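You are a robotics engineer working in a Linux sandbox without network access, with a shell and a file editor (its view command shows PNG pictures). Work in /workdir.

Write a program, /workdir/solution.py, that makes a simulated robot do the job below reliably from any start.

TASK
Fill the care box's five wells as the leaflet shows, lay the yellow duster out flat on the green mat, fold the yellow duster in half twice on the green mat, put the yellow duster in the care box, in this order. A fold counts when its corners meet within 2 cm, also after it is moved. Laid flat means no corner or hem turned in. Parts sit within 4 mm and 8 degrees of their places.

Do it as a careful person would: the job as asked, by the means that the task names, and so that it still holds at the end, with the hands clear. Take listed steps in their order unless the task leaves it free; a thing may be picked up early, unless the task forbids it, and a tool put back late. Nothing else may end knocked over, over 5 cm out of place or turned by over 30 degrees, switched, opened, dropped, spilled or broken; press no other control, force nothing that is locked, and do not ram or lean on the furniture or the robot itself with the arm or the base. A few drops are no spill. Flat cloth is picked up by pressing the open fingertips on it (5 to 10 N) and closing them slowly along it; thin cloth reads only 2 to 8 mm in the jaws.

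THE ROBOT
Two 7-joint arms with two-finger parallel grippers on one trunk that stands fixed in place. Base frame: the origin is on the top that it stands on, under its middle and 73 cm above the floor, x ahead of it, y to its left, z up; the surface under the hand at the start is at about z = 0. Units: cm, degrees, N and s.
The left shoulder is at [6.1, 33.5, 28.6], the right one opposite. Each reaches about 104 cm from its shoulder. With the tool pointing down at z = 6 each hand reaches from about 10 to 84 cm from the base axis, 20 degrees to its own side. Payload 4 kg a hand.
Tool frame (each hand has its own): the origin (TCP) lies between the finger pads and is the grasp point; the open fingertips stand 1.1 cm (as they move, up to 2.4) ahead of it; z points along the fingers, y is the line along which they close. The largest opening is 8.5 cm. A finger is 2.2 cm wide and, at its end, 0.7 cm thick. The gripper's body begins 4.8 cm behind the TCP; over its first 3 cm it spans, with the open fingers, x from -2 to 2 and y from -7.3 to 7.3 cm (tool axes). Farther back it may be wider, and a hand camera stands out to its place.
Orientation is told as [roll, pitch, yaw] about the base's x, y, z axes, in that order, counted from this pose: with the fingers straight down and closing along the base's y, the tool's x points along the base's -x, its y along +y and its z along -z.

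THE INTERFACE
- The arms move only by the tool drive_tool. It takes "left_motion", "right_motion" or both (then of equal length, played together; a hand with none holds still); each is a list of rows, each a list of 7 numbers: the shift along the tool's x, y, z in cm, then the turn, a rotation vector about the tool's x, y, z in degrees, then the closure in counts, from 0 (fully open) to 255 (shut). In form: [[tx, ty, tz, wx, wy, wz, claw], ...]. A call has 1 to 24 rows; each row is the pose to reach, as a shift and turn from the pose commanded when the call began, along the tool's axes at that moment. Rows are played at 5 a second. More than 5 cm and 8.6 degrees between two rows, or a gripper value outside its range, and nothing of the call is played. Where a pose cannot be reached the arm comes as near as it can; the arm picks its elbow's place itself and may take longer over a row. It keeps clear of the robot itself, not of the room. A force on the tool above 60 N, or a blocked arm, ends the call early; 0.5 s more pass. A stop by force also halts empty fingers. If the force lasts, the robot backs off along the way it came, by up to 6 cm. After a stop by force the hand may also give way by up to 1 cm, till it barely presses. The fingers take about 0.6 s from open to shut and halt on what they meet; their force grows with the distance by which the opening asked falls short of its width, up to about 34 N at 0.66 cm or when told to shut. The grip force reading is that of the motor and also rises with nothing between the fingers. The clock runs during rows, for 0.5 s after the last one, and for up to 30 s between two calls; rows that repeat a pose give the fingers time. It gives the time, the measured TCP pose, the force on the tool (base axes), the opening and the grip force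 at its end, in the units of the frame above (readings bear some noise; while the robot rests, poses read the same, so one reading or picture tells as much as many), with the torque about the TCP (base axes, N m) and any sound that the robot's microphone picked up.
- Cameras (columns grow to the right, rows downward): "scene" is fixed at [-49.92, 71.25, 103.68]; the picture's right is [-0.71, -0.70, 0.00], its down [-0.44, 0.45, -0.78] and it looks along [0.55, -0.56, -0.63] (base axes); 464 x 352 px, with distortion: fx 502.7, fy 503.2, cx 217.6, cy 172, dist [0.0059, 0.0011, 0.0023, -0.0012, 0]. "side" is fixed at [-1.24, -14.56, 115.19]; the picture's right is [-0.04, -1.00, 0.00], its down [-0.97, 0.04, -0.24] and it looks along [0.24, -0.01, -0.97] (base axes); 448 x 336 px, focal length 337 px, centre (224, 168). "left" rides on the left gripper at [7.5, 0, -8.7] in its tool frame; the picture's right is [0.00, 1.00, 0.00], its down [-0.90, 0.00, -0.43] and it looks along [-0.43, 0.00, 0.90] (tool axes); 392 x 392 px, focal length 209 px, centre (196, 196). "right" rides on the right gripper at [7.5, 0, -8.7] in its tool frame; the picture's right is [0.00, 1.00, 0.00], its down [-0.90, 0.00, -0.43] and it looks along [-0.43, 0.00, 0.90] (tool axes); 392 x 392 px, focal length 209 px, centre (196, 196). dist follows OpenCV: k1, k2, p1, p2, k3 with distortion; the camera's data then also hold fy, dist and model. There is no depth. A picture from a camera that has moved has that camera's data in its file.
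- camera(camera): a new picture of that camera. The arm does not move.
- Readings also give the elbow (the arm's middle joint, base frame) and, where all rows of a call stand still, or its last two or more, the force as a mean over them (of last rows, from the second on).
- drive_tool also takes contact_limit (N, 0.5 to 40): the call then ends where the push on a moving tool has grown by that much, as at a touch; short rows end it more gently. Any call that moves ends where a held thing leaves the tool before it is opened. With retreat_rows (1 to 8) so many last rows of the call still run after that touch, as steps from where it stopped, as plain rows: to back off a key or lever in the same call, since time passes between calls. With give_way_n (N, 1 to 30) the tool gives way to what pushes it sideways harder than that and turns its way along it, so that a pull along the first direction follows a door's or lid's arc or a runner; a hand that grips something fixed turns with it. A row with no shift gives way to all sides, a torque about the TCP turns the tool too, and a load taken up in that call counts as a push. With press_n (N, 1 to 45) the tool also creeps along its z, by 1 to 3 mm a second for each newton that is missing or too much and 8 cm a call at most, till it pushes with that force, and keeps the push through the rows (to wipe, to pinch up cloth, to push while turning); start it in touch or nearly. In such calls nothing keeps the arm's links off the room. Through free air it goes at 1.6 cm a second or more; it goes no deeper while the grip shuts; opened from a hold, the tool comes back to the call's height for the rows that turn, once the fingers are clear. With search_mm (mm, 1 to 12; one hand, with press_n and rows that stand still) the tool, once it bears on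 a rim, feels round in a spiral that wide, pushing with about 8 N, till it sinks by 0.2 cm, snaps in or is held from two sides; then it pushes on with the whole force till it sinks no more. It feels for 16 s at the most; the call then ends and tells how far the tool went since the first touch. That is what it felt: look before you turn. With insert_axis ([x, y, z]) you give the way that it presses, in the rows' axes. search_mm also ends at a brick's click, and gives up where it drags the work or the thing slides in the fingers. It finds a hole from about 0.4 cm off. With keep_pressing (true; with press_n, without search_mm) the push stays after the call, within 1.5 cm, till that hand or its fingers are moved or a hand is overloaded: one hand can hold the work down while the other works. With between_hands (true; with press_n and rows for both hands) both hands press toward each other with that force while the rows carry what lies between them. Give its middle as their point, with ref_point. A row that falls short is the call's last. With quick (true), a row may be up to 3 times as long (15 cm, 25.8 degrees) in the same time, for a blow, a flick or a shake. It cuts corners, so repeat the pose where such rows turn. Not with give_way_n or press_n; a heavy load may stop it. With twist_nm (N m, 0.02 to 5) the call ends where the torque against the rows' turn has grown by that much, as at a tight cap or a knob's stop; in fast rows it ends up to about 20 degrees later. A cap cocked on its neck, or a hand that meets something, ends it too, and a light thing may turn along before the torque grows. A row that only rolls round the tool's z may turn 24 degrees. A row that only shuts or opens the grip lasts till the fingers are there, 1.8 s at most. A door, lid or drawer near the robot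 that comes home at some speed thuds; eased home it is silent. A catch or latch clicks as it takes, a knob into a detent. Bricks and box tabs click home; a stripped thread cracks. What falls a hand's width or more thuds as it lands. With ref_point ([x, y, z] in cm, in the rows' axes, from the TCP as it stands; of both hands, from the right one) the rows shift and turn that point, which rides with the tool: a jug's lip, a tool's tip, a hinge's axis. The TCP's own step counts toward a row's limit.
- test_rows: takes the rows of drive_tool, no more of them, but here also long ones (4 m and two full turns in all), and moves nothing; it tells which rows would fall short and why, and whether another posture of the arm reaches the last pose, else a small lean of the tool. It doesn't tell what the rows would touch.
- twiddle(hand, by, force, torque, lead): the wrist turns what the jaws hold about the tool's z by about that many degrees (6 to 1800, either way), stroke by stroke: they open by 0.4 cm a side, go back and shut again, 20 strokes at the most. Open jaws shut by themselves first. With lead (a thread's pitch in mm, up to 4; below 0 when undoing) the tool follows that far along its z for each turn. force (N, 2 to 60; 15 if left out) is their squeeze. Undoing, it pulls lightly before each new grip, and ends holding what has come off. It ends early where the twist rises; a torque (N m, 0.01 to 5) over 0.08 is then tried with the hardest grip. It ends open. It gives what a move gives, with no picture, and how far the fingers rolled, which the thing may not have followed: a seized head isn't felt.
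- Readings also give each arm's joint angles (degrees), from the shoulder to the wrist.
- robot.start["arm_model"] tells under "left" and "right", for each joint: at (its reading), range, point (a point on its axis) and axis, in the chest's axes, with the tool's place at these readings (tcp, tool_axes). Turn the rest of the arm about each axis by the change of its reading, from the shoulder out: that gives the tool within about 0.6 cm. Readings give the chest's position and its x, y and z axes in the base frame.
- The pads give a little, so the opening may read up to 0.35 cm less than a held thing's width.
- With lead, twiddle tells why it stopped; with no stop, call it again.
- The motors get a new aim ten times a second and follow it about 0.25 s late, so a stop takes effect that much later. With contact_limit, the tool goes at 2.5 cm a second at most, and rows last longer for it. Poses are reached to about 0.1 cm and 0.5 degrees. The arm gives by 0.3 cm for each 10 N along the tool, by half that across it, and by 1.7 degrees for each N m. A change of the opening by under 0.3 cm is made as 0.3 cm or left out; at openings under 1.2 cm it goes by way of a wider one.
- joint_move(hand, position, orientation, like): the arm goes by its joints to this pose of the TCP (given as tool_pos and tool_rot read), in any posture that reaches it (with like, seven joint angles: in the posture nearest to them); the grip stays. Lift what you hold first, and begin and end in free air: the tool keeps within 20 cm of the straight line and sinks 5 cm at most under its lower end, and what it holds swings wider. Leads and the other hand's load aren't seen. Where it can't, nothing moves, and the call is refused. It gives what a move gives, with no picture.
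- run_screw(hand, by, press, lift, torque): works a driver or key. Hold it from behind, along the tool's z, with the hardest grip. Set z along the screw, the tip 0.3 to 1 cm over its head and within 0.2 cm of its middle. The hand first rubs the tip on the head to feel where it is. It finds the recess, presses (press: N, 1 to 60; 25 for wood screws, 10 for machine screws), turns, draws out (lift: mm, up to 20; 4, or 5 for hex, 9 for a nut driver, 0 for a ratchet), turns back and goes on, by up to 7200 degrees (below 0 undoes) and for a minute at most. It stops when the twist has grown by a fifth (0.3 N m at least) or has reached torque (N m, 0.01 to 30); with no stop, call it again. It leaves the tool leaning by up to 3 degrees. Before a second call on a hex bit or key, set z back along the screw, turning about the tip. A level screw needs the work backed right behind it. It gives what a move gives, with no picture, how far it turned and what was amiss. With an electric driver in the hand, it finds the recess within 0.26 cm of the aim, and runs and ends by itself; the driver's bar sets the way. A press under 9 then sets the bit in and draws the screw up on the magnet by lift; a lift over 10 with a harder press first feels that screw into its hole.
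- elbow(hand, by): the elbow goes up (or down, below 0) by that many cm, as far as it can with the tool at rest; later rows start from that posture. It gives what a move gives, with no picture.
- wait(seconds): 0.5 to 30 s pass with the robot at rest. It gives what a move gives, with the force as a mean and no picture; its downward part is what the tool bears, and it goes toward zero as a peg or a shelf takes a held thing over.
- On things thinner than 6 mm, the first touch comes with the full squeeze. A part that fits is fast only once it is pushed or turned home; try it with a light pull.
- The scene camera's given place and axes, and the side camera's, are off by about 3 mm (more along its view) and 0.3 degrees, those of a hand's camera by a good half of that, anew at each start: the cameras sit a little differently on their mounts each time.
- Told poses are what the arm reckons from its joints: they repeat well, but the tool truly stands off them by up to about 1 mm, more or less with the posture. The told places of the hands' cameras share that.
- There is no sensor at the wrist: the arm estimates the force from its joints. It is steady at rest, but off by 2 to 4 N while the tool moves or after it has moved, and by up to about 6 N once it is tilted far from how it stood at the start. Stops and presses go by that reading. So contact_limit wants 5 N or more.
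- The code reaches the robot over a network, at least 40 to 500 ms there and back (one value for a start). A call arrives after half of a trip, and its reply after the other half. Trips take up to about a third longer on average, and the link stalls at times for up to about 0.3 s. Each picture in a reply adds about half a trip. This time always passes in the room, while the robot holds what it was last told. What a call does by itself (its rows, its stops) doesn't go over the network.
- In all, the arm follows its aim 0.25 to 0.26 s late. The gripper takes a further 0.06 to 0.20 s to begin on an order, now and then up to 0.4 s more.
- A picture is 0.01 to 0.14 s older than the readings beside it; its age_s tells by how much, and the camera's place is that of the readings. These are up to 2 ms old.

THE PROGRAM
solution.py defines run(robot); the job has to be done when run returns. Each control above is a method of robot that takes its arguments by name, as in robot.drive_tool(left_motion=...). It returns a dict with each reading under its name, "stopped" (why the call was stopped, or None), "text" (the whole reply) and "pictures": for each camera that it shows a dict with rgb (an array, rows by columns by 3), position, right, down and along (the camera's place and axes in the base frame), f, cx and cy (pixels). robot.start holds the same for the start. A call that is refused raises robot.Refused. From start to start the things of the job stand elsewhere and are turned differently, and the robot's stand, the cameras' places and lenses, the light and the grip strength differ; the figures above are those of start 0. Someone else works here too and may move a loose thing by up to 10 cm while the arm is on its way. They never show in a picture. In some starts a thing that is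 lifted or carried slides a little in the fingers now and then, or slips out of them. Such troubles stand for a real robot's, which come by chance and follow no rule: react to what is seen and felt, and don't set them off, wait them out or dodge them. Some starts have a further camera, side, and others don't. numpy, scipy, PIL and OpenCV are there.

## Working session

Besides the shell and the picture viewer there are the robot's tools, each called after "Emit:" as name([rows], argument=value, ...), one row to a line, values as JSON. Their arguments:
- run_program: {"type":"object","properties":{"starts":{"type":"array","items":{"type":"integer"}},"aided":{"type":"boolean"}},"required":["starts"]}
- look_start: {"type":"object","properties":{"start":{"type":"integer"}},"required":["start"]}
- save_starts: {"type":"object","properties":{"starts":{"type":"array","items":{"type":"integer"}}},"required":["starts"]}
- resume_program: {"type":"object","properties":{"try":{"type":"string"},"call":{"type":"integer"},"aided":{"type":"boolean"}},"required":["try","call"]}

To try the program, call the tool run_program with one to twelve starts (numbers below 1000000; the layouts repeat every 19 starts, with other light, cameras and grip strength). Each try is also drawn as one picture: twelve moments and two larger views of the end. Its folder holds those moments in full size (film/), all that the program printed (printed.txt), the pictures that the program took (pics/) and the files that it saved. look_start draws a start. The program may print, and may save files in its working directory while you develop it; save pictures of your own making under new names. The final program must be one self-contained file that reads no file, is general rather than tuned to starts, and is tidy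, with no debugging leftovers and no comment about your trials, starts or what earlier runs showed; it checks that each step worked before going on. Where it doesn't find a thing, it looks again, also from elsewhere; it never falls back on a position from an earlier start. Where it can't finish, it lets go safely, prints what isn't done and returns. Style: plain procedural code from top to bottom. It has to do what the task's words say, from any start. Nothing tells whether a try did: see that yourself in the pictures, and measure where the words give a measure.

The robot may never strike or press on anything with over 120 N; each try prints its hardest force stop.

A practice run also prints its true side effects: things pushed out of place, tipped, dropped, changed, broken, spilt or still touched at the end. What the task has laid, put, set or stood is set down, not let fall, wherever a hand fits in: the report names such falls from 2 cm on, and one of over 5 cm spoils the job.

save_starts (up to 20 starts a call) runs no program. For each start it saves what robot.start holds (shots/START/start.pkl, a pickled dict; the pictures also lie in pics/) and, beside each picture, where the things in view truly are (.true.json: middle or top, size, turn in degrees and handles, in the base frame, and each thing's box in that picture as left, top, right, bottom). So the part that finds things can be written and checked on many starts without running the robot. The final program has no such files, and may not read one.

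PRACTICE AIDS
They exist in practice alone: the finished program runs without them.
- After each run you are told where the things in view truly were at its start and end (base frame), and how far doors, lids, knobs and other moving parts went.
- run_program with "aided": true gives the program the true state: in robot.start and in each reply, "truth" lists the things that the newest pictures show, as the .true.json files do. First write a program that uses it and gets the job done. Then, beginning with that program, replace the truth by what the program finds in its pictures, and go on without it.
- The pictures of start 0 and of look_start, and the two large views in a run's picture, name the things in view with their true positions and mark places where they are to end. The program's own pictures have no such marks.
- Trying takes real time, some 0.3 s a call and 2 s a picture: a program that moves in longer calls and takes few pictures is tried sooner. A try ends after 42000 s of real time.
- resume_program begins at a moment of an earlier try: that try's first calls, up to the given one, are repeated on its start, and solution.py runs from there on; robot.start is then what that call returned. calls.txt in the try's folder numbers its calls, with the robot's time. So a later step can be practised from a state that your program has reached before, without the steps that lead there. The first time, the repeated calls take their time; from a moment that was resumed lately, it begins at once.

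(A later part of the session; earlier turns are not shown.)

```bash
cd /workdir; cat s/cloth.py
```

```text
# ---------------------------------------------------------------- seeing the duster

SIDE = 31.2                                 # of the duster
NEAREST = 15.0                              # hanging cloth is clear of the robot's feet from here on
THIN, TWO_LAYERS = 0.1, 0.3                 # the least that the jaws read on it
CELL, PACE = 0.2, 0.25                      # grain of a top view; step along an outline


def on_mat(x, y, z=0):
    return S['mat'][0] + turn(UP, S['mat'][1]) @ [x, y, z]


def on_cloth(place, layers=1):
    return at(place, floor_under(place[None])[0] + 0.25 * layers - 0.1)


def yellow(rgb):
    r, g, b = np.moveaxis(blur(rgb, 0.8), -1, 0)
    excess = (r + g) / 2 - b
    purity = excess / (r + 10)
    core = (purity > 0.45) & (g > 0.65 * r) & (g < 1.05 * r) & (excess > 40)
    if core.sum() < 50:
        return core
    return (r > 0.97 * g) & (g > 0.65 * r) & ((excess > 0.5 * np.median(excess[core])) | (purity > 0.42) & (excess > 25))


def trace(pic, centre, z=0.4):
    """The duster in a picture: its outline counterclockwise, how creased it looks along that, and whether all is in view."""
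    steps = np.arange(-44, 44, CELL)
    places = np.stack(np.meshgrid(centre[0] + steps, centre[1] + steps, [z], indexing='ij'), axis=-1)[:, :, 0]
    uv = project(pic, places)
    rgb, shown = sample(pic['rgb'].astype(np.float32), uv), sample(pic['open'], uv) > 0.9
    mask = cv2.morphologyEx((yellow(rgb) & shown).astype(np.uint8), cv2.MORPH_CLOSE, np.ones((3, 3)))
    loop = max(cv2.findContours(mask, cv2.RETR_EXTERNAL, cv2.CHAIN_APPROX_NONE)[0], key=cv2.contourArea, default=None)
    if loop is None or cv2.contourArea(loop) * CELL ** 2 < 60:
        return None
    inner = cv2.erode(cv2.drawContours(np.zeros_like(mask), [loop], 0, 1, -1), np.ones((5, 5))).astype(np.float32)

    def local_mean(image, cm):
        return blur(image * inner, cm / CELL) / (blur(inner, cm / CELL) + 1e-6)

    tone = np.log(rgb + 25)
    creases = local_mean(sum(np.abs(local_mean(t, 0.3) - local_mean(t, 1.2)) for t in (tone[..., 1], tone[..., 2])), 2)
    cells = tuple(loop[::-1, 0, ::-1].T)
    line = ndimage.gaussian_filter1d(np.column_stack([places[cells], creases[cells]]), 1.5, axis=0, mode='wrap')
    line = line if area(line) > 0 else line[::-1]
    run = np.cumsum(np.linalg.norm((line - np.roll(line, 1, 0))[:, :2], axis=1))
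    line = np.stack([np.interp(np.arange(0, run[-1], PACE), run, column, period=run[-1]) for column in line.T], axis=1)
    return dict(outline=line[:, :3] * [1, 1, 0], creases=line[:, 3], whole=cv2.erode(shown * np.uint8(1), np.ones((5, 5)))[cells].all())


def area(outline):
    return float(np.sum(outline[:, 0] * np.roll(outline[:, 1], -1) - outline[:, 1] * np.roll(outline[:, 0], -1)) / 2)


def bends(outline, near, far):
    """At each point of an outline: the inner angle between the stretches near to far cm either way, and its middle heading."""
    back, on = (np.roll(outline, s * int(far / PACE), 0) - np.roll(outline, s * int(near / PACE), 0) for s in (1, -1))
    angle = np.degrees(np.arctan2(np.cross(on, back)[:, 2], (on * back).sum(axis=1))) % 360
    return angle, np.degrees(np.arctan2(on[:, 1], on[:, 0])) + angle / 2


def tips(outline):
    angle = bends(outline, 0, 2)[0]
    return np.flatnonzero((angle == ndimage.minimum_filter1d(angle, 21, mode='wrap')) & (angle < 145))


def rectangle(outline):
    """The least rectangle round an outline: its middle, its yaw, its depth along that and its width."""
    yaw = (cv2.minAreaRect(outline[:, :2].astype(np.float32))[2] + 45) % 90 - 45
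    local = outline @ turn(UP, yaw)
    return turn(UP, yaw) @ (local.max(axis=0) + local.min(axis=0)) / 2, yaw, *np.ptp(local, axis=0)[:2]


def corners(outline):
    """Where the lines along an outline's four sides meet: far left, near left, near right, far right."""
    ends = np.linalg.norm(frame(*rectangle(outline), 0, 99)[:, None] - outline, axis=2).argmin(axis=1)
    lines = []
    for a, b in zip(np.roll(ends, 1), ends):
        run = outline[(a + np.arange(10, max((b - a) % len(outline) - 10, 12))) % len(outline), :2]
        normal = np.linalg.svd(run - run.mean(axis=0))[2][1]
        lines.append([*normal, -normal @ run.mean(axis=0)])
    meets = np.cross(lines, np.roll(lines, -1, 0))
    return meets / (meets[:, 2:] + 1e-9) * [1, 1, 0]


def measures(outline):
    """An outline's sides (far, left, near, right), and how far it stays from each of their corners."""
    points = corners(outline)
    return np.linalg.norm(points - np.roll(points, 1, 0), axis=1), np.linalg.norm(points[:, None] - outline, axis=2).min(axis=1)


def lies_on_mat(outline):
    return np.abs((outline - S['mat'][0]) @ turn(UP, S['mat'][1]))[:, :2].max() < 21


def stand_by(hand):
    """Takes a hand off the mat."""
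    if hand == 'left':
        park(hand)
    else:
        travel(hand, leaning(hand, at([24, S['mat'][0][1] - 36], 24), 0))


def look_at_duster(centre, height=52, hand='left', tag='look'):
    """The whole duster from above. Looks from other places till it is in view."""
    z, elsewhere = max(centre[2], 0.4), [on_mat(-4, 26), on_mat(0, 0), on_mat(2, -30), on_mat(10, 24), on_mat(-16, 40)]
    for attempt in range(8):
        stand_by(other(hand))
        pose = eye_pose(hand, at(centre, height), 0, 8)
        shape = pose and travel(hand, pose) and trace(picture(hand, tag), centre, z)
        if shape and (shape['whole'] or attempt > 2):
            du(tag); log('area %.0f' % area(shape['outline']), 'sides, cuts', *(m.round(1) for m in measures(shape['outline'])))  #D
            for either in HANDS:
                straighten(either)
            return shape
        log('LOOK AGAIN', centre, bool(pose), bool(shape))  #D
        centre = rectangle(shape['outline'])[0] if shape else elsewhere[attempt % len(elsewhere)]
        hand, height = 'left' if centre[1] > on_mat(0, -20)[1] else 'right', min(height + 10, 52)
    raise Failed('the duster is nowhere to be seen')


# ---------------------------------------------------------------- holding cloth

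def at_tips(tip, R):
    """The pose in which the lowest edge of the fingertips is at the height of tip."""
    return tip - TIP * R[:, 2] + 1.1 * abs(R[2, 0]) * UP, R


def leaning(hand, tip, yaw, away=ORIGIN):
    """A pose for the fingertips, the wrist leaning by the vector away (degrees) and along the arm as its reach needs."""
    base = Rot.from_rotvec(np.cross(UP, away), degrees=True).as_matrix() @ downward(yaw)
    side, best = np.cross(tip - SHOULDER[hand], UP), (-np.inf, None)
    for angle in sorted(range(-44, 70, 2), key=abs):
        pose = at_tips(tip, turn(side, angle) @ base)
        best = max(best, (slack(hand, *pose), pose), key=lambda b: b[0])
        if best[0] > 1:
            break
    return best[1]


def limbs(hand, p, R):
    """Balls (x, y, z, radius) that cover a hand, its camera and its arm."""
    local = np.array([[0, 1.6, 0, 1.6], [0, -1.6, 0, 1.6], [0, 3.5, -5.5, 2.8], [0, -3.5, -5.5, 2.8], [7.5, 0, -10.5, 3.4],
                      *([0, 0, -z, 4.4] for z in (10, 15, 20, 25, WRIST))])
    q = np.radians(posture(hand, p, R)[0])
    wrist = p - WRIST * R[:, 2]
    elbow = SHOULDER[hand] + UPPER_ARM * (np.sin(q[1]) * way(heading(wrist - SHOULDER[hand])) + np.cos(q[1]) * UP)
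    return np.vstack([np.column_stack([p + local[:, :3] @ R.T, local[:, 3]]), np.linspace([*wrist, 4.6], [*elbow, 5], 6)[1:],
                      np.linspace([*elbow, 5], [*SHOULDER[hand], 5.5], 7)[1:]])


def hold_poses(hand, grip, keys, slant=0):
    """A hand's poses for keys (middle, spin, widening) of a pair of hands; grip is its (offset from their middle, yaw).

    The right wrist leans to the right by slant degrees at least.
    """
    offset, yaw = grip
    span, poses = 2 * np.linalg.norm(offset), []
    for middle, spin, more in keys:
        out = turn(UP, spin) @ offset * 2 / max(span, 1)
        tip = middle + out * (span + more) / 2
        across = max(slant, np.clip(1.8 * (tip[1] - 12), 0, 36) * np.clip((tip[2] - 1.2) / 7, 0, 1) * out[0] ** 2) * (hand == 'right')
        poses.append(leaning(hand, tip, yaw + spin, out * np.clip(1.5 * (25 - span - more), 0, 19) + across * way(-90)))
    return poses


def pinch_choices(hand, spot, middle, keys, points):
    """The ways, as (cost, pose, yaw, balls), for a hand to pinch at a spot and to follow keys.

    A spot is a place, a closing line, how strictly that is meant, and any shifts that the hand is to make there.
    """
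    place, closing, strictness, *shifts = spot
    choices = []
    for yaw in closing + 90 + np.arange(0, 360, 15):
        cost = strictness * abs(wrap(2 * (yaw - closing - 90))) / 2
        later = hold_poses(hand, (at(place - middle, 0), yaw), keys) if cost < 100 else None
        if later is None or any(slack(hand, *pose) < 0 or clearance(*pose, 4, points) < 0.5 for pose in later):
            continue
        rolls = [posture(hand, *pose)[0][6] for pose in later]
        for tilt in (0, 8, -8, 16, -16, 24, -24, 32, -32, 40):
            p, R = at_tips(place, downward(yaw, tilt))
            roll = np.array([posture(hand, p, R)[0][6]] + rolls)
            if (np.abs(np.diff(roll)).max(initial=0) < 170
                    and all(min(slack(hand, p + shift + z * UP, R) for z in (0, 7)) >= 0 and clearance(p + shift, R, 5, points) > 0.5
                            for shift in [ORIGIN] + shifts)):
                strain = abs(tilt) + 0.04 * np.abs(roll).max() + 0.5 * max(0, np.abs(roll).max() - 130)
                choices.append((cost + strain, (p, R), yaw, [limbs(hand, *pose) for pose in [(p, R)] + later]))
    return sorted(choices, key=lambda choice: choice[0])[:70]


def pinch_plans(spots, lift, lay, margin=5):
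    """Ways for one hand or both to pinch at spots and to follow the keys of lift and lay clear of each other.

    The cheapest comes first; each of the others has a wrist turned differently.
    """
    middle, points = np.mean([spot[0] for spot in spots.values()], axis=0), obstacles()
    choices = [pinch_choices(hand, spot, middle, [lift[-1], lay[-1]], points) for hand, spot in spots.items()]
    if not all(choices):
        return
    costs = sum(np.meshgrid(*([choice[0] for choice in c] for c in choices), indexing='ij'))
    yaws = np.array(np.meshgrid(*([choice[2] for choice in c] for c in choices), indexing='ij'))
    if len(choices) == 2:
        a, b = (np.array([choice[3] for choice in c]) for c in choices)
        room = np.array([(np.linalg.norm(balls[:, :, None, :3] - b[:, :, None, :, :3], axis=-1)
                          - balls[:, :, None, 3] - b[:, :, None, :, 3]).min(axis=(1, 2, 3)) for balls in a])
        costs = costs + np.where(room < 1.5, np.inf, 8 * np.maximum(0, margin - room))
    for _ in range(4):
        if costs.min() < np.inf:
            best = {hand: c[k] for hand, c, k in zip(spots, choices, np.unravel_index(np.argmin(costs), costs.shape))}
            yield dict(cost=costs.min(), lift=lift, lay=lay, poses={hand: choice[1] for hand, choice in best.items()},
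                       grips={hand: (at(spots[hand][0] - middle, 0), choice[2]) for hand, choice in best.items()})
            costs[np.all([np.abs(wrap(y - choice[2])) < 40 for y, choice in zip(yaws, best.values())], axis=0)] = np.inf


def reach_down(plan, gap):
    """Sets the fingertips just above the cloth, if the arms can follow the whole plan. Returns whether it did."""
    poses = plan['poses']
    log('GRIPS', *(p + TIP * R[:, 2] for p, R in poses.values()), 'cost %.0f spin %.0f' % (plan['cost'], plan['lift'][-1][1]), *[(round(wrap(g[1])), round(np.degrees(np.arcsin(poses[h][1][2, 0])))) for h, g in plan['grips'].items()])  #D
    ways = {}
    for hand, (p, R) in poses.items():
        beside = p + 9 * UP + unit(SHOULDER[hand] * [0, 1, 0]) * 10 * (len(poses) - 1)
        path = next(ways_to(hand, (beside if slack(hand, beside, R) > 0 else p + 9 * UP, R)), None)
        if path is None:
            return False
        ways[hand] = path[:-1] + [(p + 6 * UP, R, claw(gap))]
    return (reachable({hand: path + [poses[hand]] + hold_poses(hand, plan['grips'][hand], plan['lift'])
                       + hold_poses(hand, plan['grips'][hand], plan['lay'], plan.get('slant', 0)) for hand, path in ways.items()})
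            and move(ways, hold=2) and move({hand: [(p + 0.3 * UP, R)] for hand, (p, R) in poses.items()}, step=2.5))


def first_reached(plans, gap):
    return next((plan for plan in plans if reach_down(plan, gap)), None)


def pinch(hands, gap, force, pinning=None):
    """Presses the open fingertips on the cloth, shuts them along it and lifts a little.

    With pinning, a direction for each hand, the finger on that side stays where it is and the other sweeps up to it.
    """
    for wait in (3, 0, 0):
        shares = [0] * wait + list(np.linspace(0, 1, 7)[1:]) + [1]
        closures = [claw(gap * (1 - f)) for f in shares[:-2]] + [SHUT] * 2
        if play({hand: [(S['aim'][hand][0] + f * gap / 2 * (pinning[hand] if pinning else 0), S['aim'][hand][1], c)
                        for f, c in zip(shares, closures)] for hand in hands}, press_n=force):
            break
        gap = max(reading(hand, 'finger_gap') for hand in hands)
    pinched = [reading(hand, 'finger_gap') for hand in hands]  #D
    play({hand: [(measured(hand)[0] + z * UP, S['aim'][hand][1], SHUT) for z in (0.2, 0.2, 0.7, 1.4, 2.2, 2.2)] for hand in hands})
    log('pinched', pinched, [reading(hand, 'finger_gap') for hand in hands], 'gap %.1f F %.0f' % (gap, force))  #D


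def holds_cloth(hands):
    return all(reading(hand, 'finger_gap') > THIN for hand in hands)


def release(hands, gap=4.5):
    play({hand: [(p - min(s, 3) * R[:, 2] + max(s - 3, 0) * UP, R, claw(gap)) for s in (0, 0, 0, 1, 3, 6, 10)]
          for hand, (p, R) in S['aim'].items() if hand in hands})


def take_cloth(poses, centre, gap, force):
    """Pinches the cloth in each hand; one that finds none tries again farther in. Returns whether all hold some."""
    pinch(list(poses), gap, force)
    for hand, (p, R) in poses.items():
        for attempt in (1, 2, 3):
            if reading(hand, 'finger_gap') < 1.5 * THIN:
                stay([hand], [claw(gap + 0.3 * attempt)] * 3, [-0.8, -0.8, 0.5])
                move({hand: [(p + 0.5 * attempt * way(heading(centre - p)) + 0.3 * UP, R)]}, step=1)
                pinch([hand], gap + 0.3 * attempt, force + 2)
    if holds_cloth(poses):
        return True
    release(list(poses))
    return False


def swing(grips, keys, step=4.5, slant=0, **options):
    """Takes the hands through keys (middle, spin, widening), also if one loses the cloth. Returns whether they got through."""
    fine = [keys[0]]
    for a, b in zip(keys, keys[1:]):
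        count = int(np.ceil(max(np.linalg.norm(b[0] - a[0]) / 9, abs(b[1] - a[1]) / 20, abs(b[2] - a[2]) / 6, 0.1)))
        fine += [[u + (v - u) * (k + 1) / count for u, v in zip(a, b)] for k in range(count)]
    ways = {hand: hold_poses(hand, grip, fine, slant) for hand, grip in grips.items()}
    for _ in range(3):
        if move(ways, step=step, **options):
            return True
        if 'left the tool' not in S['last']['text'] or 'contact_limit' in options:
            break
        nearest = np.argmin(sum(np.linalg.norm([p - S['aim'][hand][0] for p, R in ways[hand]], axis=1) for hand in ways))
        ways = {hand: path[nearest:] for hand, path in ways.items()}
    return False


def lift_keys(start, top, spin, more=0):
    """Keys from the table up to top, turning by spin on the way."""
    return [(at(start, 8), 0, 0), (at(0.7 * start + 0.3 * top, 0.75 * top[2] + 1), 0.3 * spin, 0),
            (at(0.3 * start + 0.7 * top, top[2] + 1), 0.7 * spin, more), (top, spin, more)]


def lay_way(end, toward, length, run):
    """Places through which the top of a hanging cloth goes, so that its lower hem trails and it comes to lie straight."""
    return [at(end - s * way(toward), z) for s, z in ((run, length + 2.5), (run - 1, length + 0.9), (run - 9, length - 1.5), (3.5, 2.6), (0, 1.1))]


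def lay_plans(spots, places, spin, more=0, margin=5):
    start = np.mean([spot[0] for spot in spots.values()], axis=0)
    return pinch_plans(spots, lift_keys(start, places[0], spin, more), [(place, spin, more) for place in places[1:]], margin)


def lay(grips, keys, slant=0):
    """Draws the hanging cloth down onto the table."""
    if not swing(grips, keys, 3.2, slant):
        swing(grips, keys[-1:], 3.2)


# ---------------------------------------------------------------- spreading the duster

def tip_spot(outline, index):
    """A place for a pinch just inside a point of the outline, and the heading inward there."""
    angle, inward = (values[index] for values in bends(outline, 0.75, 4))
    depth = np.clip(1.7 / np.sin(np.radians(min(angle, 180)) / 2), 1.9, 3)
    return on_cloth(outline[index] + depth * way(inward)), inward


def hem_spot(outline, index, sense, depth, strictness):
    """A spot for a pinch across the edge that leaves a point of the outline counterclockwise (sense 1) or clockwise."""
    angle = bends(outline, 0.75, 4)[0][index]
    if angle < 65:
        place, inward = tip_spot(outline, index)
        return place, inward, 0.3
    run = outline[(index + sense * np.arange(4, 20)) % len(outline)]
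    along = unit(run[-4:].mean(axis=0) - run[:4].mean(axis=0))
    inward = sense * np.cross(UP, along)
    start = run.mean(axis=0) + along * (along @ (outline[index] - run.mean(axis=0)))
    aside = np.clip(1.7 + depth / np.tan(np.radians(min(angle, 120))), 0.5, 3)
    return on_cloth(start + aside * along + depth * inward), heading(inward), strictness


def thin_ends(shape):
    """Points of the outline that stand out and look like one layer; the best first."""
    outline = shape['outline']
    merit = np.linalg.norm(outline - outline.mean(axis=0), axis=1) - 200 * shape['creases']
    merit -= [max([0] + [9 - dist(point, place) for place in S['held']]) for point in outline]
    peaks = np.flatnonzero(merit == ndimage.maximum_filter1d(merit, 41, mode='wrap'))
    near = [min(tips(outline), key=lambda k: dist(outline[k], outline[peak]), default=peak) for peak in peaks]
    return [k if dist(outline[k], outline[peak]) < 3 else peak
            for _, k, peak in sorted(zip(-merit[peaks], near, peaks))]


def drag_out(shape):
    """Hangs the duster from one point and trails it across the mat, so that a corner comes last. Returns whether it did."""
    outline = shape['outline']
    places = [on_mat(2, y, z) for y, z in ((33, 45), (14, 32), (-11, 3), (-14, 1.2))]
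    for index in thin_ends(shape)[:4]:
        place, inward = tip_spot(outline, index)
        plans = [plan for sense in (1, -1) for plan in lay_plans({'left': hem_spot(outline, index, sense, 2.3, 0.5)}, places, 0)]
        plan = first_reached(sorted(plans, key=lambda plan: plan['cost'])[:3], 3.6)
        if plan:
            S.update(held=[place], trail=90, repeats=0)
            if not take_cloth(plan['poses'], outline.mean(axis=0), 3.6, 7):
                return False
            swing(plan['grips'], plan['lift'], hold=1)
            lay(plan['grips'], [(on_mat(2, 25, 41), 0, 0)] + plan['lay'])
            release(['left'])
            S['held'] = [places[-1]]
            return True
    return False


def hem_pairs(shape):
    """Stretches (cost, from, to) of the outline that may be a hem, with a corner at one end at least; the likeliest first."""
    outline, count, ends = shape['outline'], len(shape['outline']), tips(shape['outline'])
    doubt = 100 * shape['creases'] + 10
    doubt[ends] += np.minimum(0.3 * np.abs(bends(outline, 0, 2)[0][ends] - 100), 9) - 10
    depth = outline @ way(S['trail'])
    doubt[ends] -= 4 * (depth[ends] > depth.max() - 3)
    pairs = set()
    for a in ends:
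        for sense in (1, -1):
            options = []
            for steps in range(int(14 / PACE), min(int(40 / PACE), count // 2)):
                run = (a + sense * np.arange(steps + 1)) % count
                b, chord = run[-1], outline[run[-1]] - outline[a]
                span = np.linalg.norm(chord)
                if 15 < span < 33.5 and (b in ends or steps % 6 == 0):
                    bulge = sense * np.cross(outline[run] - outline[a], chord / span)[:, 2]
                    held = sum(any(dist(outline[k], place) < 7 for place in S['held']) for k in (a, b))
                    parallel = abs(chord @ way(S['trail'])) < 0.5 * span
                    cost = (doubt[a] + doubt[b] + 0.5 * min(doubt[a], doubt[b]) + 3 * bulge.max() - 3 * bulge.min()
                            + max(0, 30.5 - span) + (0, 0, 12)[held] + 5 * S['repeats'] * parallel * (span < 29.5)
                            + 15 * sum(dist(outline[k], place) < 5 for k in (a, b) for place in S['missed']))
                    options.append((round(cost, 1), *(a, b)[::sense]))
            pairs.update(sorted(options)[:1])
    return sorted(pairs)


def hem_plans(outline, a, b, depth):
    """The ways for both hands to take a stretch of the outline and to lay the duster out behind it, the stretch leading."""
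    out = heading(outline[b] - outline[a]) - 90
    spots = [hem_spot(outline, k, sense, depth, 0.8 if area(outline) > 0.55 * SIDE ** 2 else 0.5) for k, sense in ((a, 1), (b, -1))]
    span = dist(spots[0][0], spots[1][0])
    length = float(np.hypot(27.7, max(0, 27 - span)))
    for toward, (right, left) in ((0, spots), (180, spots[::-1])):
        spin = wrap(toward - out)
        x = max(on_mat(13.5, 0)[0], NEAREST + length + 9) if toward == 0 else max(on_mat(-13.5, 0)[0], NEAREST + 6)
        places = lay_way(at([x, on_mat(0, max(span, 24) / 2 - 14)[1]], 0), toward, length, length + 9)
        for plan in lay_plans({'left': left, 'right': right}, places, spin) if abs(spin) < 125 else ():
            yield dict(plan, cost=plan['cost'] + 0.1 * abs(spin), span=span, toward=toward, ends=outline[[a, b]])


def draw_taut(plan):
    """Moves the left hand away from the right one till the cloth pulls on that. Returns by how much."""
    top, spin, _ = plan['lift'][-1]
    most, rest = 33 - plan['span'], reading('right', 'wrist_force')[1]
    p, R = measured('left')
    for _ in range(3):
        done = swing({'left': plan['grips']['left']}, [(top + most / 2 * way(90), spin, most)], step=0.5, contact_limit=5)
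        pull = reading('right', 'wrist_force')[1] - rest
        log('pull %.1f' % pull, [reading(h, 'finger_gap') for h in HANDS])  #D
        if done or pull > 1.3 or not holds_cloth(HANDS):
            break
    after = measured('left')
    more = (after[0] + TIP * after[1][:, 2] - p - TIP * R[:, 2])[1]
    log('taut %.1f -> %.1f' % (plan['span'], plan['span'] + more))  #D
    return more - 0.8


def leave_hem(toward):
    """Opens the jaws on a hem that they have laid. If they are square to it they first tip it outward."""
    square = holds_cloth(HANDS) and all(abs(S['aim'][hand][1][0, 1]) > 0.9 for hand in HANDS)
    tipping = turn(way(toward - 90), 25 * square)
    move({hand: [at_tips(at(p + TIP * R[:, 2], 1.05), tipping @ R)] for hand, (p, R) in S['aim'].items()}, step=0.7)
    out = tipping @ way(toward) * square
    play({hand: [(p + gap / 2 * out + z * UP, R, claw(gap)) for gap, z in zip([1.5, 3] + [4.5] * 6, (0, 0, 0, 0, 1, 3, 6, 10))]
          for hand, (p, R) in S['aim'].items()})


def touch(strokes):
    """Sets each hand's fingertips just above the start of its stroke (place, shift). Returns whether it did."""
    spots = {hand: (on_cloth(place), heading(shift), 2 * shift.any(), shift) for hand, (place, shift) in strokes.items()}
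    keys = [(at(spots['left'][0] + spots['right'][0], 16) / 2, 0, 0)]
    return bool(first_reached(pinch_plans(spots, keys, keys), 1.3))


def wipe(strokes, force, widening=0):
    """Slides the pressed fingertips along their strokes, and lifts both hands off."""
    shares = [0, 0, *np.linspace(0, 1, 10), 1, 1]
    play({hand: [(S['aim'][hand][0] + f * shift - 0.15 * max(0, f * widening - 2.7) * UP, S['aim'][hand][1], claw(1.3 + f * widening))
                 for f in shares] for hand, (_, shift) in strokes.items()}, press_n=force)
    play({hand: [(measured(hand)[0] + z * UP, R, S['claw'][hand]) for z in (1, 3, 6, 10)] for hand, (p, R) in S['aim'].items()})


def corner_stroke(outline, index, inset, length):
    points = corners(outline)
    out = unit(points[index] - points.mean(axis=0))
    return points[index] - inset * out, length * out


def smooth_corners(outline):
    """Strokes the corners flat, two at a time: the inner finger stays, the outer one slides out over the corner."""
    for pair in ((0, 3), (1, 2)):
        strokes = {hand: corner_stroke(outline, k, 5.5, 2.75) for hand, k in zip(HANDS, pair)}
        if touch(strokes):
            wipe(strokes, 4, 5.5)


def turn_out(outline, index):
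    """Wipes a corner outward while the other hand holds down the middle."""
    hand = HANDS[index // 2]
    strokes = {either: corner_stroke(outline, index, *((6, 7) if either == hand else (25, 0))) for either in HANDS}
    if touch(strokes):
        stay([other(hand)], [claw(1.3)] * 5, press_n=15, keep_pressing=True)
        wipe({hand: strokes[hand]}, 6)


def slide_onto_mat(outline):
    """Draws the flat duster to the middle of the mat by its two leading corners."""
    shift = S['mat'][0] - corners(outline).mean(axis=0)
    strokes = {hand: (corner_stroke(outline, k, 4, 0)[0], shift) for hand, k in zip(HANDS, (0, 3) if shift[0] > 0 else (1, 2))}
    if touch(strokes):
        wipe(strokes, 5)


def lay_out(shape, gap, force, inset):
    """Lifts the duster by its likeliest hem, draws that taut and lays the rest out behind it. Returns whether it did."""
    outline, plans = shape['outline'], []
    for cost, a, b in hem_pairs(shape)[:5]:
        if sum(rank < cost for rank, plan in plans) < 6:
            plans += [(cost + 0.08 * plan['cost'], plan) for plan in hem_plans(outline, a, b, gap / 2 + inset)]
    plan = first_reached((plan for _, plan in sorted(plans, key=lambda p: p[0])[:12]), gap)
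    if plan is None:
        return False
    log('LAY span %.1f to %d' % (plan['span'], plan['toward']), 'var', gap, force, inset)  #D
    if not take_cloth(plan['poses'], outline.mean(axis=0), gap, force):
        S['missed'] += list(plan['ends'])
        return False
    swing(plan['grips'], plan['lift'], hold=2)
    more = draw_taut(plan) if plan['span'] < 26.8 and holds_cloth(HANDS) else np.clip(27.9 - plan['span'], 0.2, 0.6)
    du('hang')  #D
    lay(plan['grips'], [(at(place, max(place[2], 2.3)) + more / 2 * way(90), spin, more) for place, spin, _ in plan['lay']])
    du('laid')  #D
    leave_hem(plan['toward'])
    S.update(held=[measured(hand)[0] for hand in HANDS], trail=plan['toward'] + 180, missed=[],
             repeats=(S['repeats'] if abs(plan['lift'][-1][1]) < 40 else 0) + 1)
    return True


def flatten(shape, allowance):
    """Smooths a duster that is nearly flat, and mends what little is left. Returns how it lies then and whether that will do."""
    smooth_corners(shape['outline'])
    for attempt in range(4):
        shape = look_at_duster(on_mat(0, 0), tag='smooth')
        outline = shape['outline']
        sides, cuts = measures(outline)
        if sides.min() < 29.8 - allowance or area(outline) < 930 - 25 * allowance:
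            break
        if cuts.max() < 0.9 + allowance and lies_on_mat(outline):
            return shape, True
        if attempt < 3 and cuts.max() < 0.9 + allowance:
            log('SLIDE')  #D
            slide_onto_mat(outline)
        elif attempt < 2:
            log('TURN OUT', cuts.argmax())  #D
            turn_out(outline, cuts.argmax())
        else:
            break
    return shape, False


def spread(shape):
    """Lays the duster out flat on the mat. Returns its outline.

    Where a lay brings no gain the jaws had several layers, so the next one takes another bite.
    """
    S.update(held=[], missed=[], trail=90, repeats=0)
    bites = ((4.2, 7, 0.3), (2.8, 5, 0), (3, 4, 1.2))
    lays = stalls = smoothings = 0
    for _ in range(24):
        if area(shape['outline']) > 905 and measures(shape['outline'])[0].min() > 28.5:
            shape, flat = flatten(shape, min(0.15 * smoothings, 0.6))
            if flat:
                return shape['outline']
            smoothings += 1
        if time.time() - T0 > LIMIT: raise Failed('time')  #D
        share = area(shape['outline']) / SIDE ** 2
        hang = share < 0.45 and lays % 4 == 0 or len(S['missed']) > 4
        done = drag_out(shape) if hang else lay_out(shape, *(bites[stalls * S['sense'] % 3] if share < 0.7 else (4.2, 7, -0.1)))
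        if not done:
            S['missed'] += [ORIGIN]
        elif hang:
            S['missed'] = []
        lays = lays + done if share < 0.45 else 1
        shape = look_at_duster(on_mat(2, 5 * hang) if done else rectangle(shape['outline'])[0], tag='op')
        stalls = 0 if hang or area(shape['outline']) / SIDE ** 2 > share + 0.15 else stalls + 1
    raise Failed('the duster does not come to lie flat')
```

```bash
cd /workdir; cat s/fold.py s/main.py s/x9.py s/debug.py
```

```text
# ---------------------------------------------------------------- folding and stowing the duster

V = dict(gap1=4.6, lead=0, low=1.3, shift=0.3, slant=42, stow='across', bite=2.4, force3=8)  #D


def lay_crease(plan):
    """Lifts the pinched duster, so that its halves hang together, and lays it down with that crease leading."""
    du('ridge')  #D
    swing(plan['grips'], plan['lift'], step=3.2, hold=1)
    du('hang')  #D
    lay(plan['grips'], plan['lay'], plan.get('slant', 0))
    du('laid')  #D


def fold_once(outline):
    """Folds the flat duster across, so that the lower half stands out a little for the next pinch.

    The middle of each side is measured from the hem that was not pinched.
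    """
    far_left, near_left, near_right, far_right = corners(outline)
    sense = -np.sign(way(S['trail'])[0])
    left, right = ((far + near) / 2 + unit(far - near) * (sense * max(0, SIDE - dist(far, near)) / 2 - V['lead'])
                   for far, near in ((far_left, near_left), (far_right, near_right)))
    inward, closing = 2 * unit(right - left), heading(left - right) - 90
    spots = {'left': (on_cloth(left + inward), closing, 5), 'right': (on_cloth(right - inward), closing, 5)}
    end = on_mat(max(11, NEAREST + 34 - S['mat'][0][0]), -3)
    places = lay_way(end, 0, 14.6, 28)
    plan = first_reached((plan for margin in (6, 9) for plan in lay_plans(spots, places, wrap(-closing), 0.2, margin)), V['gap1'])
    if plan and take_cloth(plan['poses'], (left + right) / 2, V['gap1'], 10):
        lay_crease(plan)
        release(HANDS, 5)
    return look_at_duster(end - 6.4 * way(0), 38, tag='fold1')


def open_side(near, yaw):
    """The middle of the strip's open side as the right hand's camera sees it, and how far apart its corners are."""
    pic = picture('right', 'arch')
    local = np.stack(np.meshgrid(np.arange(-2, 8, 0.1), np.arange(-18, 18, 0.1), [0.55], indexing='ij'), axis=-1)[:, :, 0]
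    cloth = yellow(sample(pic['rgb'].astype(np.float32), project(pic, near + local @ turn(UP, yaw).T)))
    edge = cloth.argmax(axis=0)
    depth = int(np.median(edge[cloth.any(axis=0) & (np.abs(np.abs(local[0, :, 1]) - 5.5) < 2.5)]))
    along = local[0, cloth[:depth + 25].sum(axis=0) > 4, 1]
    return near + local[depth, 0, 0] * way(yaw) + (along[0] + along[-1]) / 2 * way(yaw + 90), along[-1] - along[0]


def crease_plan(left, right, yaw, poses):
    """The plan by which two hands that face each other fold the strip."""
    middle, places = at(left + right, 0) / 2, lay_way(on_mat(4.6, -10), -90, 13.8, 26)
    return dict(cost=0, slant=V['slant'], poses=poses, grips={'left': (at(left - middle, 0), yaw), 'right': (at(right - middle, 0), yaw + 180)},
                lift=lift_keys(middle, places[0], -yaw), lay=[(at(place, max(place[2], 2.4)), -yaw, 0) for place in places[1:]])


def fold_again(outline):
    """Folds the strip in half.

    The left hand pinches the crease and draws it up and back. That raises both layers of the open side in an arch,
    which the right hand takes by its faces.
    """
    far_left, near_left, near_right, far_right = corners(outline)
    far, near = ((a + b) / 2 + V['shift'] * unit(a - b) for a, b in ((far_left, far_right), (near_left, near_right)))
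    yaw = heading(far - near)
    left, back, R = at(far - 1.6 * way(yaw), 0.5), way(yaw), downward(yaw, -17)
    poses = {'left': at_tips(left, downward(yaw, -12)), 'right': at_tips(at(near + back, 5), downward(yaw + 180, -20))}
    plan, (p, axes) = crease_plan(left, near + 1.8 * back, yaw, poses), poses['right']
    if reach_down(plan, 4.4) or repose('right', (p + [-4, -20, 16], axes)) and reach_down(plan, 4.4):
        pinch(['left'], 4.4, 6)
        for draw in (2.2, 3.2, 4.2):
            move({'left': [at_tips(at(left + s * back, 5), R) for s in (draw - 2.2, draw)]}, step=1.5, hold=1)
            middle, span = open_side(near, yaw)
            du('arch'); log('ARCH', middle, span)  #D
            if span < SIDE - 3.8:
                break
        left, right = at(left + (draw + 0.4) * back, 3), at(middle + 1.8 * back + V['shift'] * way(yaw + 90), V['low'])
        move({'right': [(*at_tips(at(right, 5), axes), claw(6.5))]}, hold=1)
        move({'left': [at_tips(left, R)], 'right': [at_tips(right, axes)]}, step=1.5, hold=1)
        picture('right', 'down_r')  #D
        stay(['right'], [claw(4), claw(2.5), claw(1.3), SHUT, SHUT])
        log('GAPS', [reading(h, 'finger_gap') for h in HANDS]); picture('right', 'ridge_r')  #D
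        if holds_cloth(HANDS):
            lay_crease(crease_plan(left, right, yaw, poses))
            log('GAPS', [reading(h, 'finger_gap') for h in HANDS]); picture('right', 'laid_r')  #D
        release(HANDS, 4)
        picture('right', 'free_r')  #D
    return look_at_duster(on_mat(4.6, -4, 0.7), 30, 'right', tag='fold2')


def is_folded(outline, depth, width):
    sides, cuts = measures(outline)
    return np.abs(sides - [width, depth, width, depth]).max() < 2.5 and cuts.max() < 2.5


def take_packet(outline, keys):
    far_left, near_left, near_right, far_right = corners(outline)
    yaw, nose = heading(far_right - near_right), (far_right + near_right) / 2
    if V['stow'] == 'across':
        gap = V['bite'] + 0.7
        place, R = on_cloth(nose + (V['bite'] - gap / 2) * way(yaw + 90), 3), turn(way(yaw), 7) @ downward(yaw)
        pinning, grip = {'right': way(yaw + 90)}, yaw
    else:
        gap, place, R = 3.6, on_cloth(nose + V['bite'] * way(yaw + 90), 3), downward(yaw - 90, -12)
        pinning, grip = None, yaw - 90
    keys = [(key, S['box'][1] - yaw, 0) for key in keys]
    plan = dict(cost=0, poses={'right': at_tips(place, R)}, grips={'right': (ORIGIN, grip)}, lift=[(at(place, 6), 0, 0)], lay=keys)
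    if reach_down(plan, gap):
        picture('right', 'down_s')  #D
        pinch(['right'], gap, V['force3'], pinning)
        du('taken'); picture('right', 'ridge_s')  #D
        if holds_cloth(['right']):
            swing(plan['grips'], plan['lift'] + keys, step=2.5)
            du('carried')  #D
        release(['right'], 5)


def stow(outline):
    """Takes the packet by its second crease and trails it into the box."""
    take_packet(outline, [in_box([3.1, y, z]) for y, z in ((10, 8), (0, 7), (-4, 4), (-6, 2.4))])
    return look_at_duster(in_box([3.1, 0, 1.4]), 34, 'right', tag='stow')


def lies_in_box(outline):
    local = (outline - in_box([3.1, 0, 0])) @ turn(UP, S['box'][1])
    return (np.abs(local[:, :2]) < [10.3, 11.9]).all()


def put_duster_away():
    """Spreads, folds and stows the duster. Where a step goes wrong it begins again with the spreading."""
    shape = look_at_duster(on_mat(-8, 33), 46, tag='heap')
    for _ in range(4):
        S['done'] = 1
        outline = spread(shape)
        log('RESULT flat')  #D
        S['done'] = 2
        shape = fold_once(outline)
        pairs('fold1')  #D
        if not is_folded(shape['outline'], SIDE / 2, SIDE):
            continue
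        shape = fold_again(shape['outline'])
        pairs('fold2')  #D
        for _ in range(3):
            if is_folded(shape['outline'], SIDE / 2, SIDE / 2) and lies_on_mat(shape['outline']):
                S['done'] = 3
                shape = stow(shape['outline'])
                pairs('stow')  #D
                if is_folded(shape['outline'], SIDE / 2, SIDE / 2) and lies_in_box(shape['outline']):
                    return
    raise Failed('the duster does not stay folded')


# ---------------------------------------------------------------- the job

STEPS = ('fill the wells', 'lay the duster out flat', 'fold it twice', 'put it in the box')


def let_go_safely():
    """Lowers whatever a hand still holds till it rests, opens the hand and lifts it clear."""
    for hand in HANDS:
        p, R = S['aim'][hand] = measured(hand)
        gap = reading(hand, 'finger_gap')
        if S['claw'][hand] == SHUT and gap > THIN:
            move({hand: [(at(p, TIP + 1), R)]}, step=0.5, contact_limit=6)
            let_go(hand, min(gap + 2, 8.5))
        move({hand: [raised(S['aim'][hand], 20)]})


def run(robot):
    begin(robot)
    key = int(round(robot.start['right_tool_pos'][0] * 100)); S.update(gap1=(3.0, 4.6)[key % 2], sense=(1, -1)[key // 2 % 2]); log('KEY', S['gap1'], S['sense'])  #D
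    try:
        fill_wells()
        put_duster_away()
        log('DONE')  #D
    except (Failed, robot.Refused) as trouble:
        log('FAILED', trouble)  #D
        print(f"Not done: {', '.join(STEPS[S['done']:])} ({trouble}).")
        let_go_safely()


def put_duster_away():
    shape = look_at_duster(on_mat(-8, 33), 46, tag='heap')
    n = int(round(S['robot'].start['right_tool_pos'][0] * 100)) // 4
    while True:
        outline = spread(shape)
        log('RESULT flat')
        n += 1; V['shift'] = (0, 0.25, 0.5)[n % 3]; log('VAR', V['shift'])
        shape = fold_once(outline)
        pairs('fold1')
        if not is_folded(shape['outline'], SIDE / 2, SIDE):
            continue
        shape = fold_again(shape['outline'])
        pairs('fold2')
        if is_folded(shape['outline'], SIDE / 2, SIDE / 2):
            shape = stow(shape['outline'])
            pairs('stow')
        if time.time() - T0 > LIMIT - 1500: return
import pickle, time
np.set_printoptions(precision=2, suppress=True, linewidth=200)
LIMIT = 4300; T0 = time.time(); S.update(calls=0, n=0, truth={})
def log(*a):
    with open('log.txt', 'a') as f:
        print('[%5.1f|%4.0f|%d]' % (S['last']['clock'], time.time() - T0, S['calls']), *a, file=f)
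def said(r):
    return [l for l in r['text'].split('\n') if not l.startswith(('left_', 'right_', 'chest', 'clock', 'truth'))]
def keep(r, cam, tag):
    S['calls'] += 1; S['n'] += 1
    for t in r.get('truth') or []: S['truth'][t['name'] + (' top' if 'top' in t else '')] = t
    pickle.dump({'pic': r['pictures'][cam], 'truth': r.get('truth'), 'read': {k: v for k, v in S['last'].items() if k not in ('pictures', 'truth', 'text')}}, open('p%02d_%s.pkl' % (S['n'], tag or cam), 'wb'))
def show(h, tag=''):
    r = S['last']
    log(tag, h, r[h + '_tool_pos'], 'F', r[h + '_wrist_force'], 'gap', r[h + '_finger_gap'], 'gf', r[h + '_grip_force'], 'q', np.round(r[h + '_joint angles']).astype(int))
def shows(hands, tag=''):
    for h in hands: show(h, tag)
def true(name):
    for t in S['last'].get('truth') or []: S['truth'][t['name'] + (' top' if 'top' in t else '')] = t
    return S['truth'].get(name)
def du(tag=''):
    t = true('yellow duster')
    if t: log(tag, 'duster', t['own_corners'], t['top_z'], t['lies_open'])
NAMES = {'jar': 'beeswax jar', 'bottle': 'oak oil bottle', 'green pot': 'green touch-up pot', 'blue pot': 'blue touch-up pot', 'cork': 'cork block'}
def told(name):
    t = true(NAMES[name])
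    log('found', name, S['parts'][name], t and (t['centre'], t['yaw'], t['tilt']), np.round(S['fit'][:2], 2))


def pairs(tag):
    t = true('yellow duster')
    if t:
        C = np.array(t['own_corners']); log('RESULT', tag, sorted(round(float(np.linalg.norm(C[i] - C[j])), 1) for i in range(4) for j in range(i)))
```

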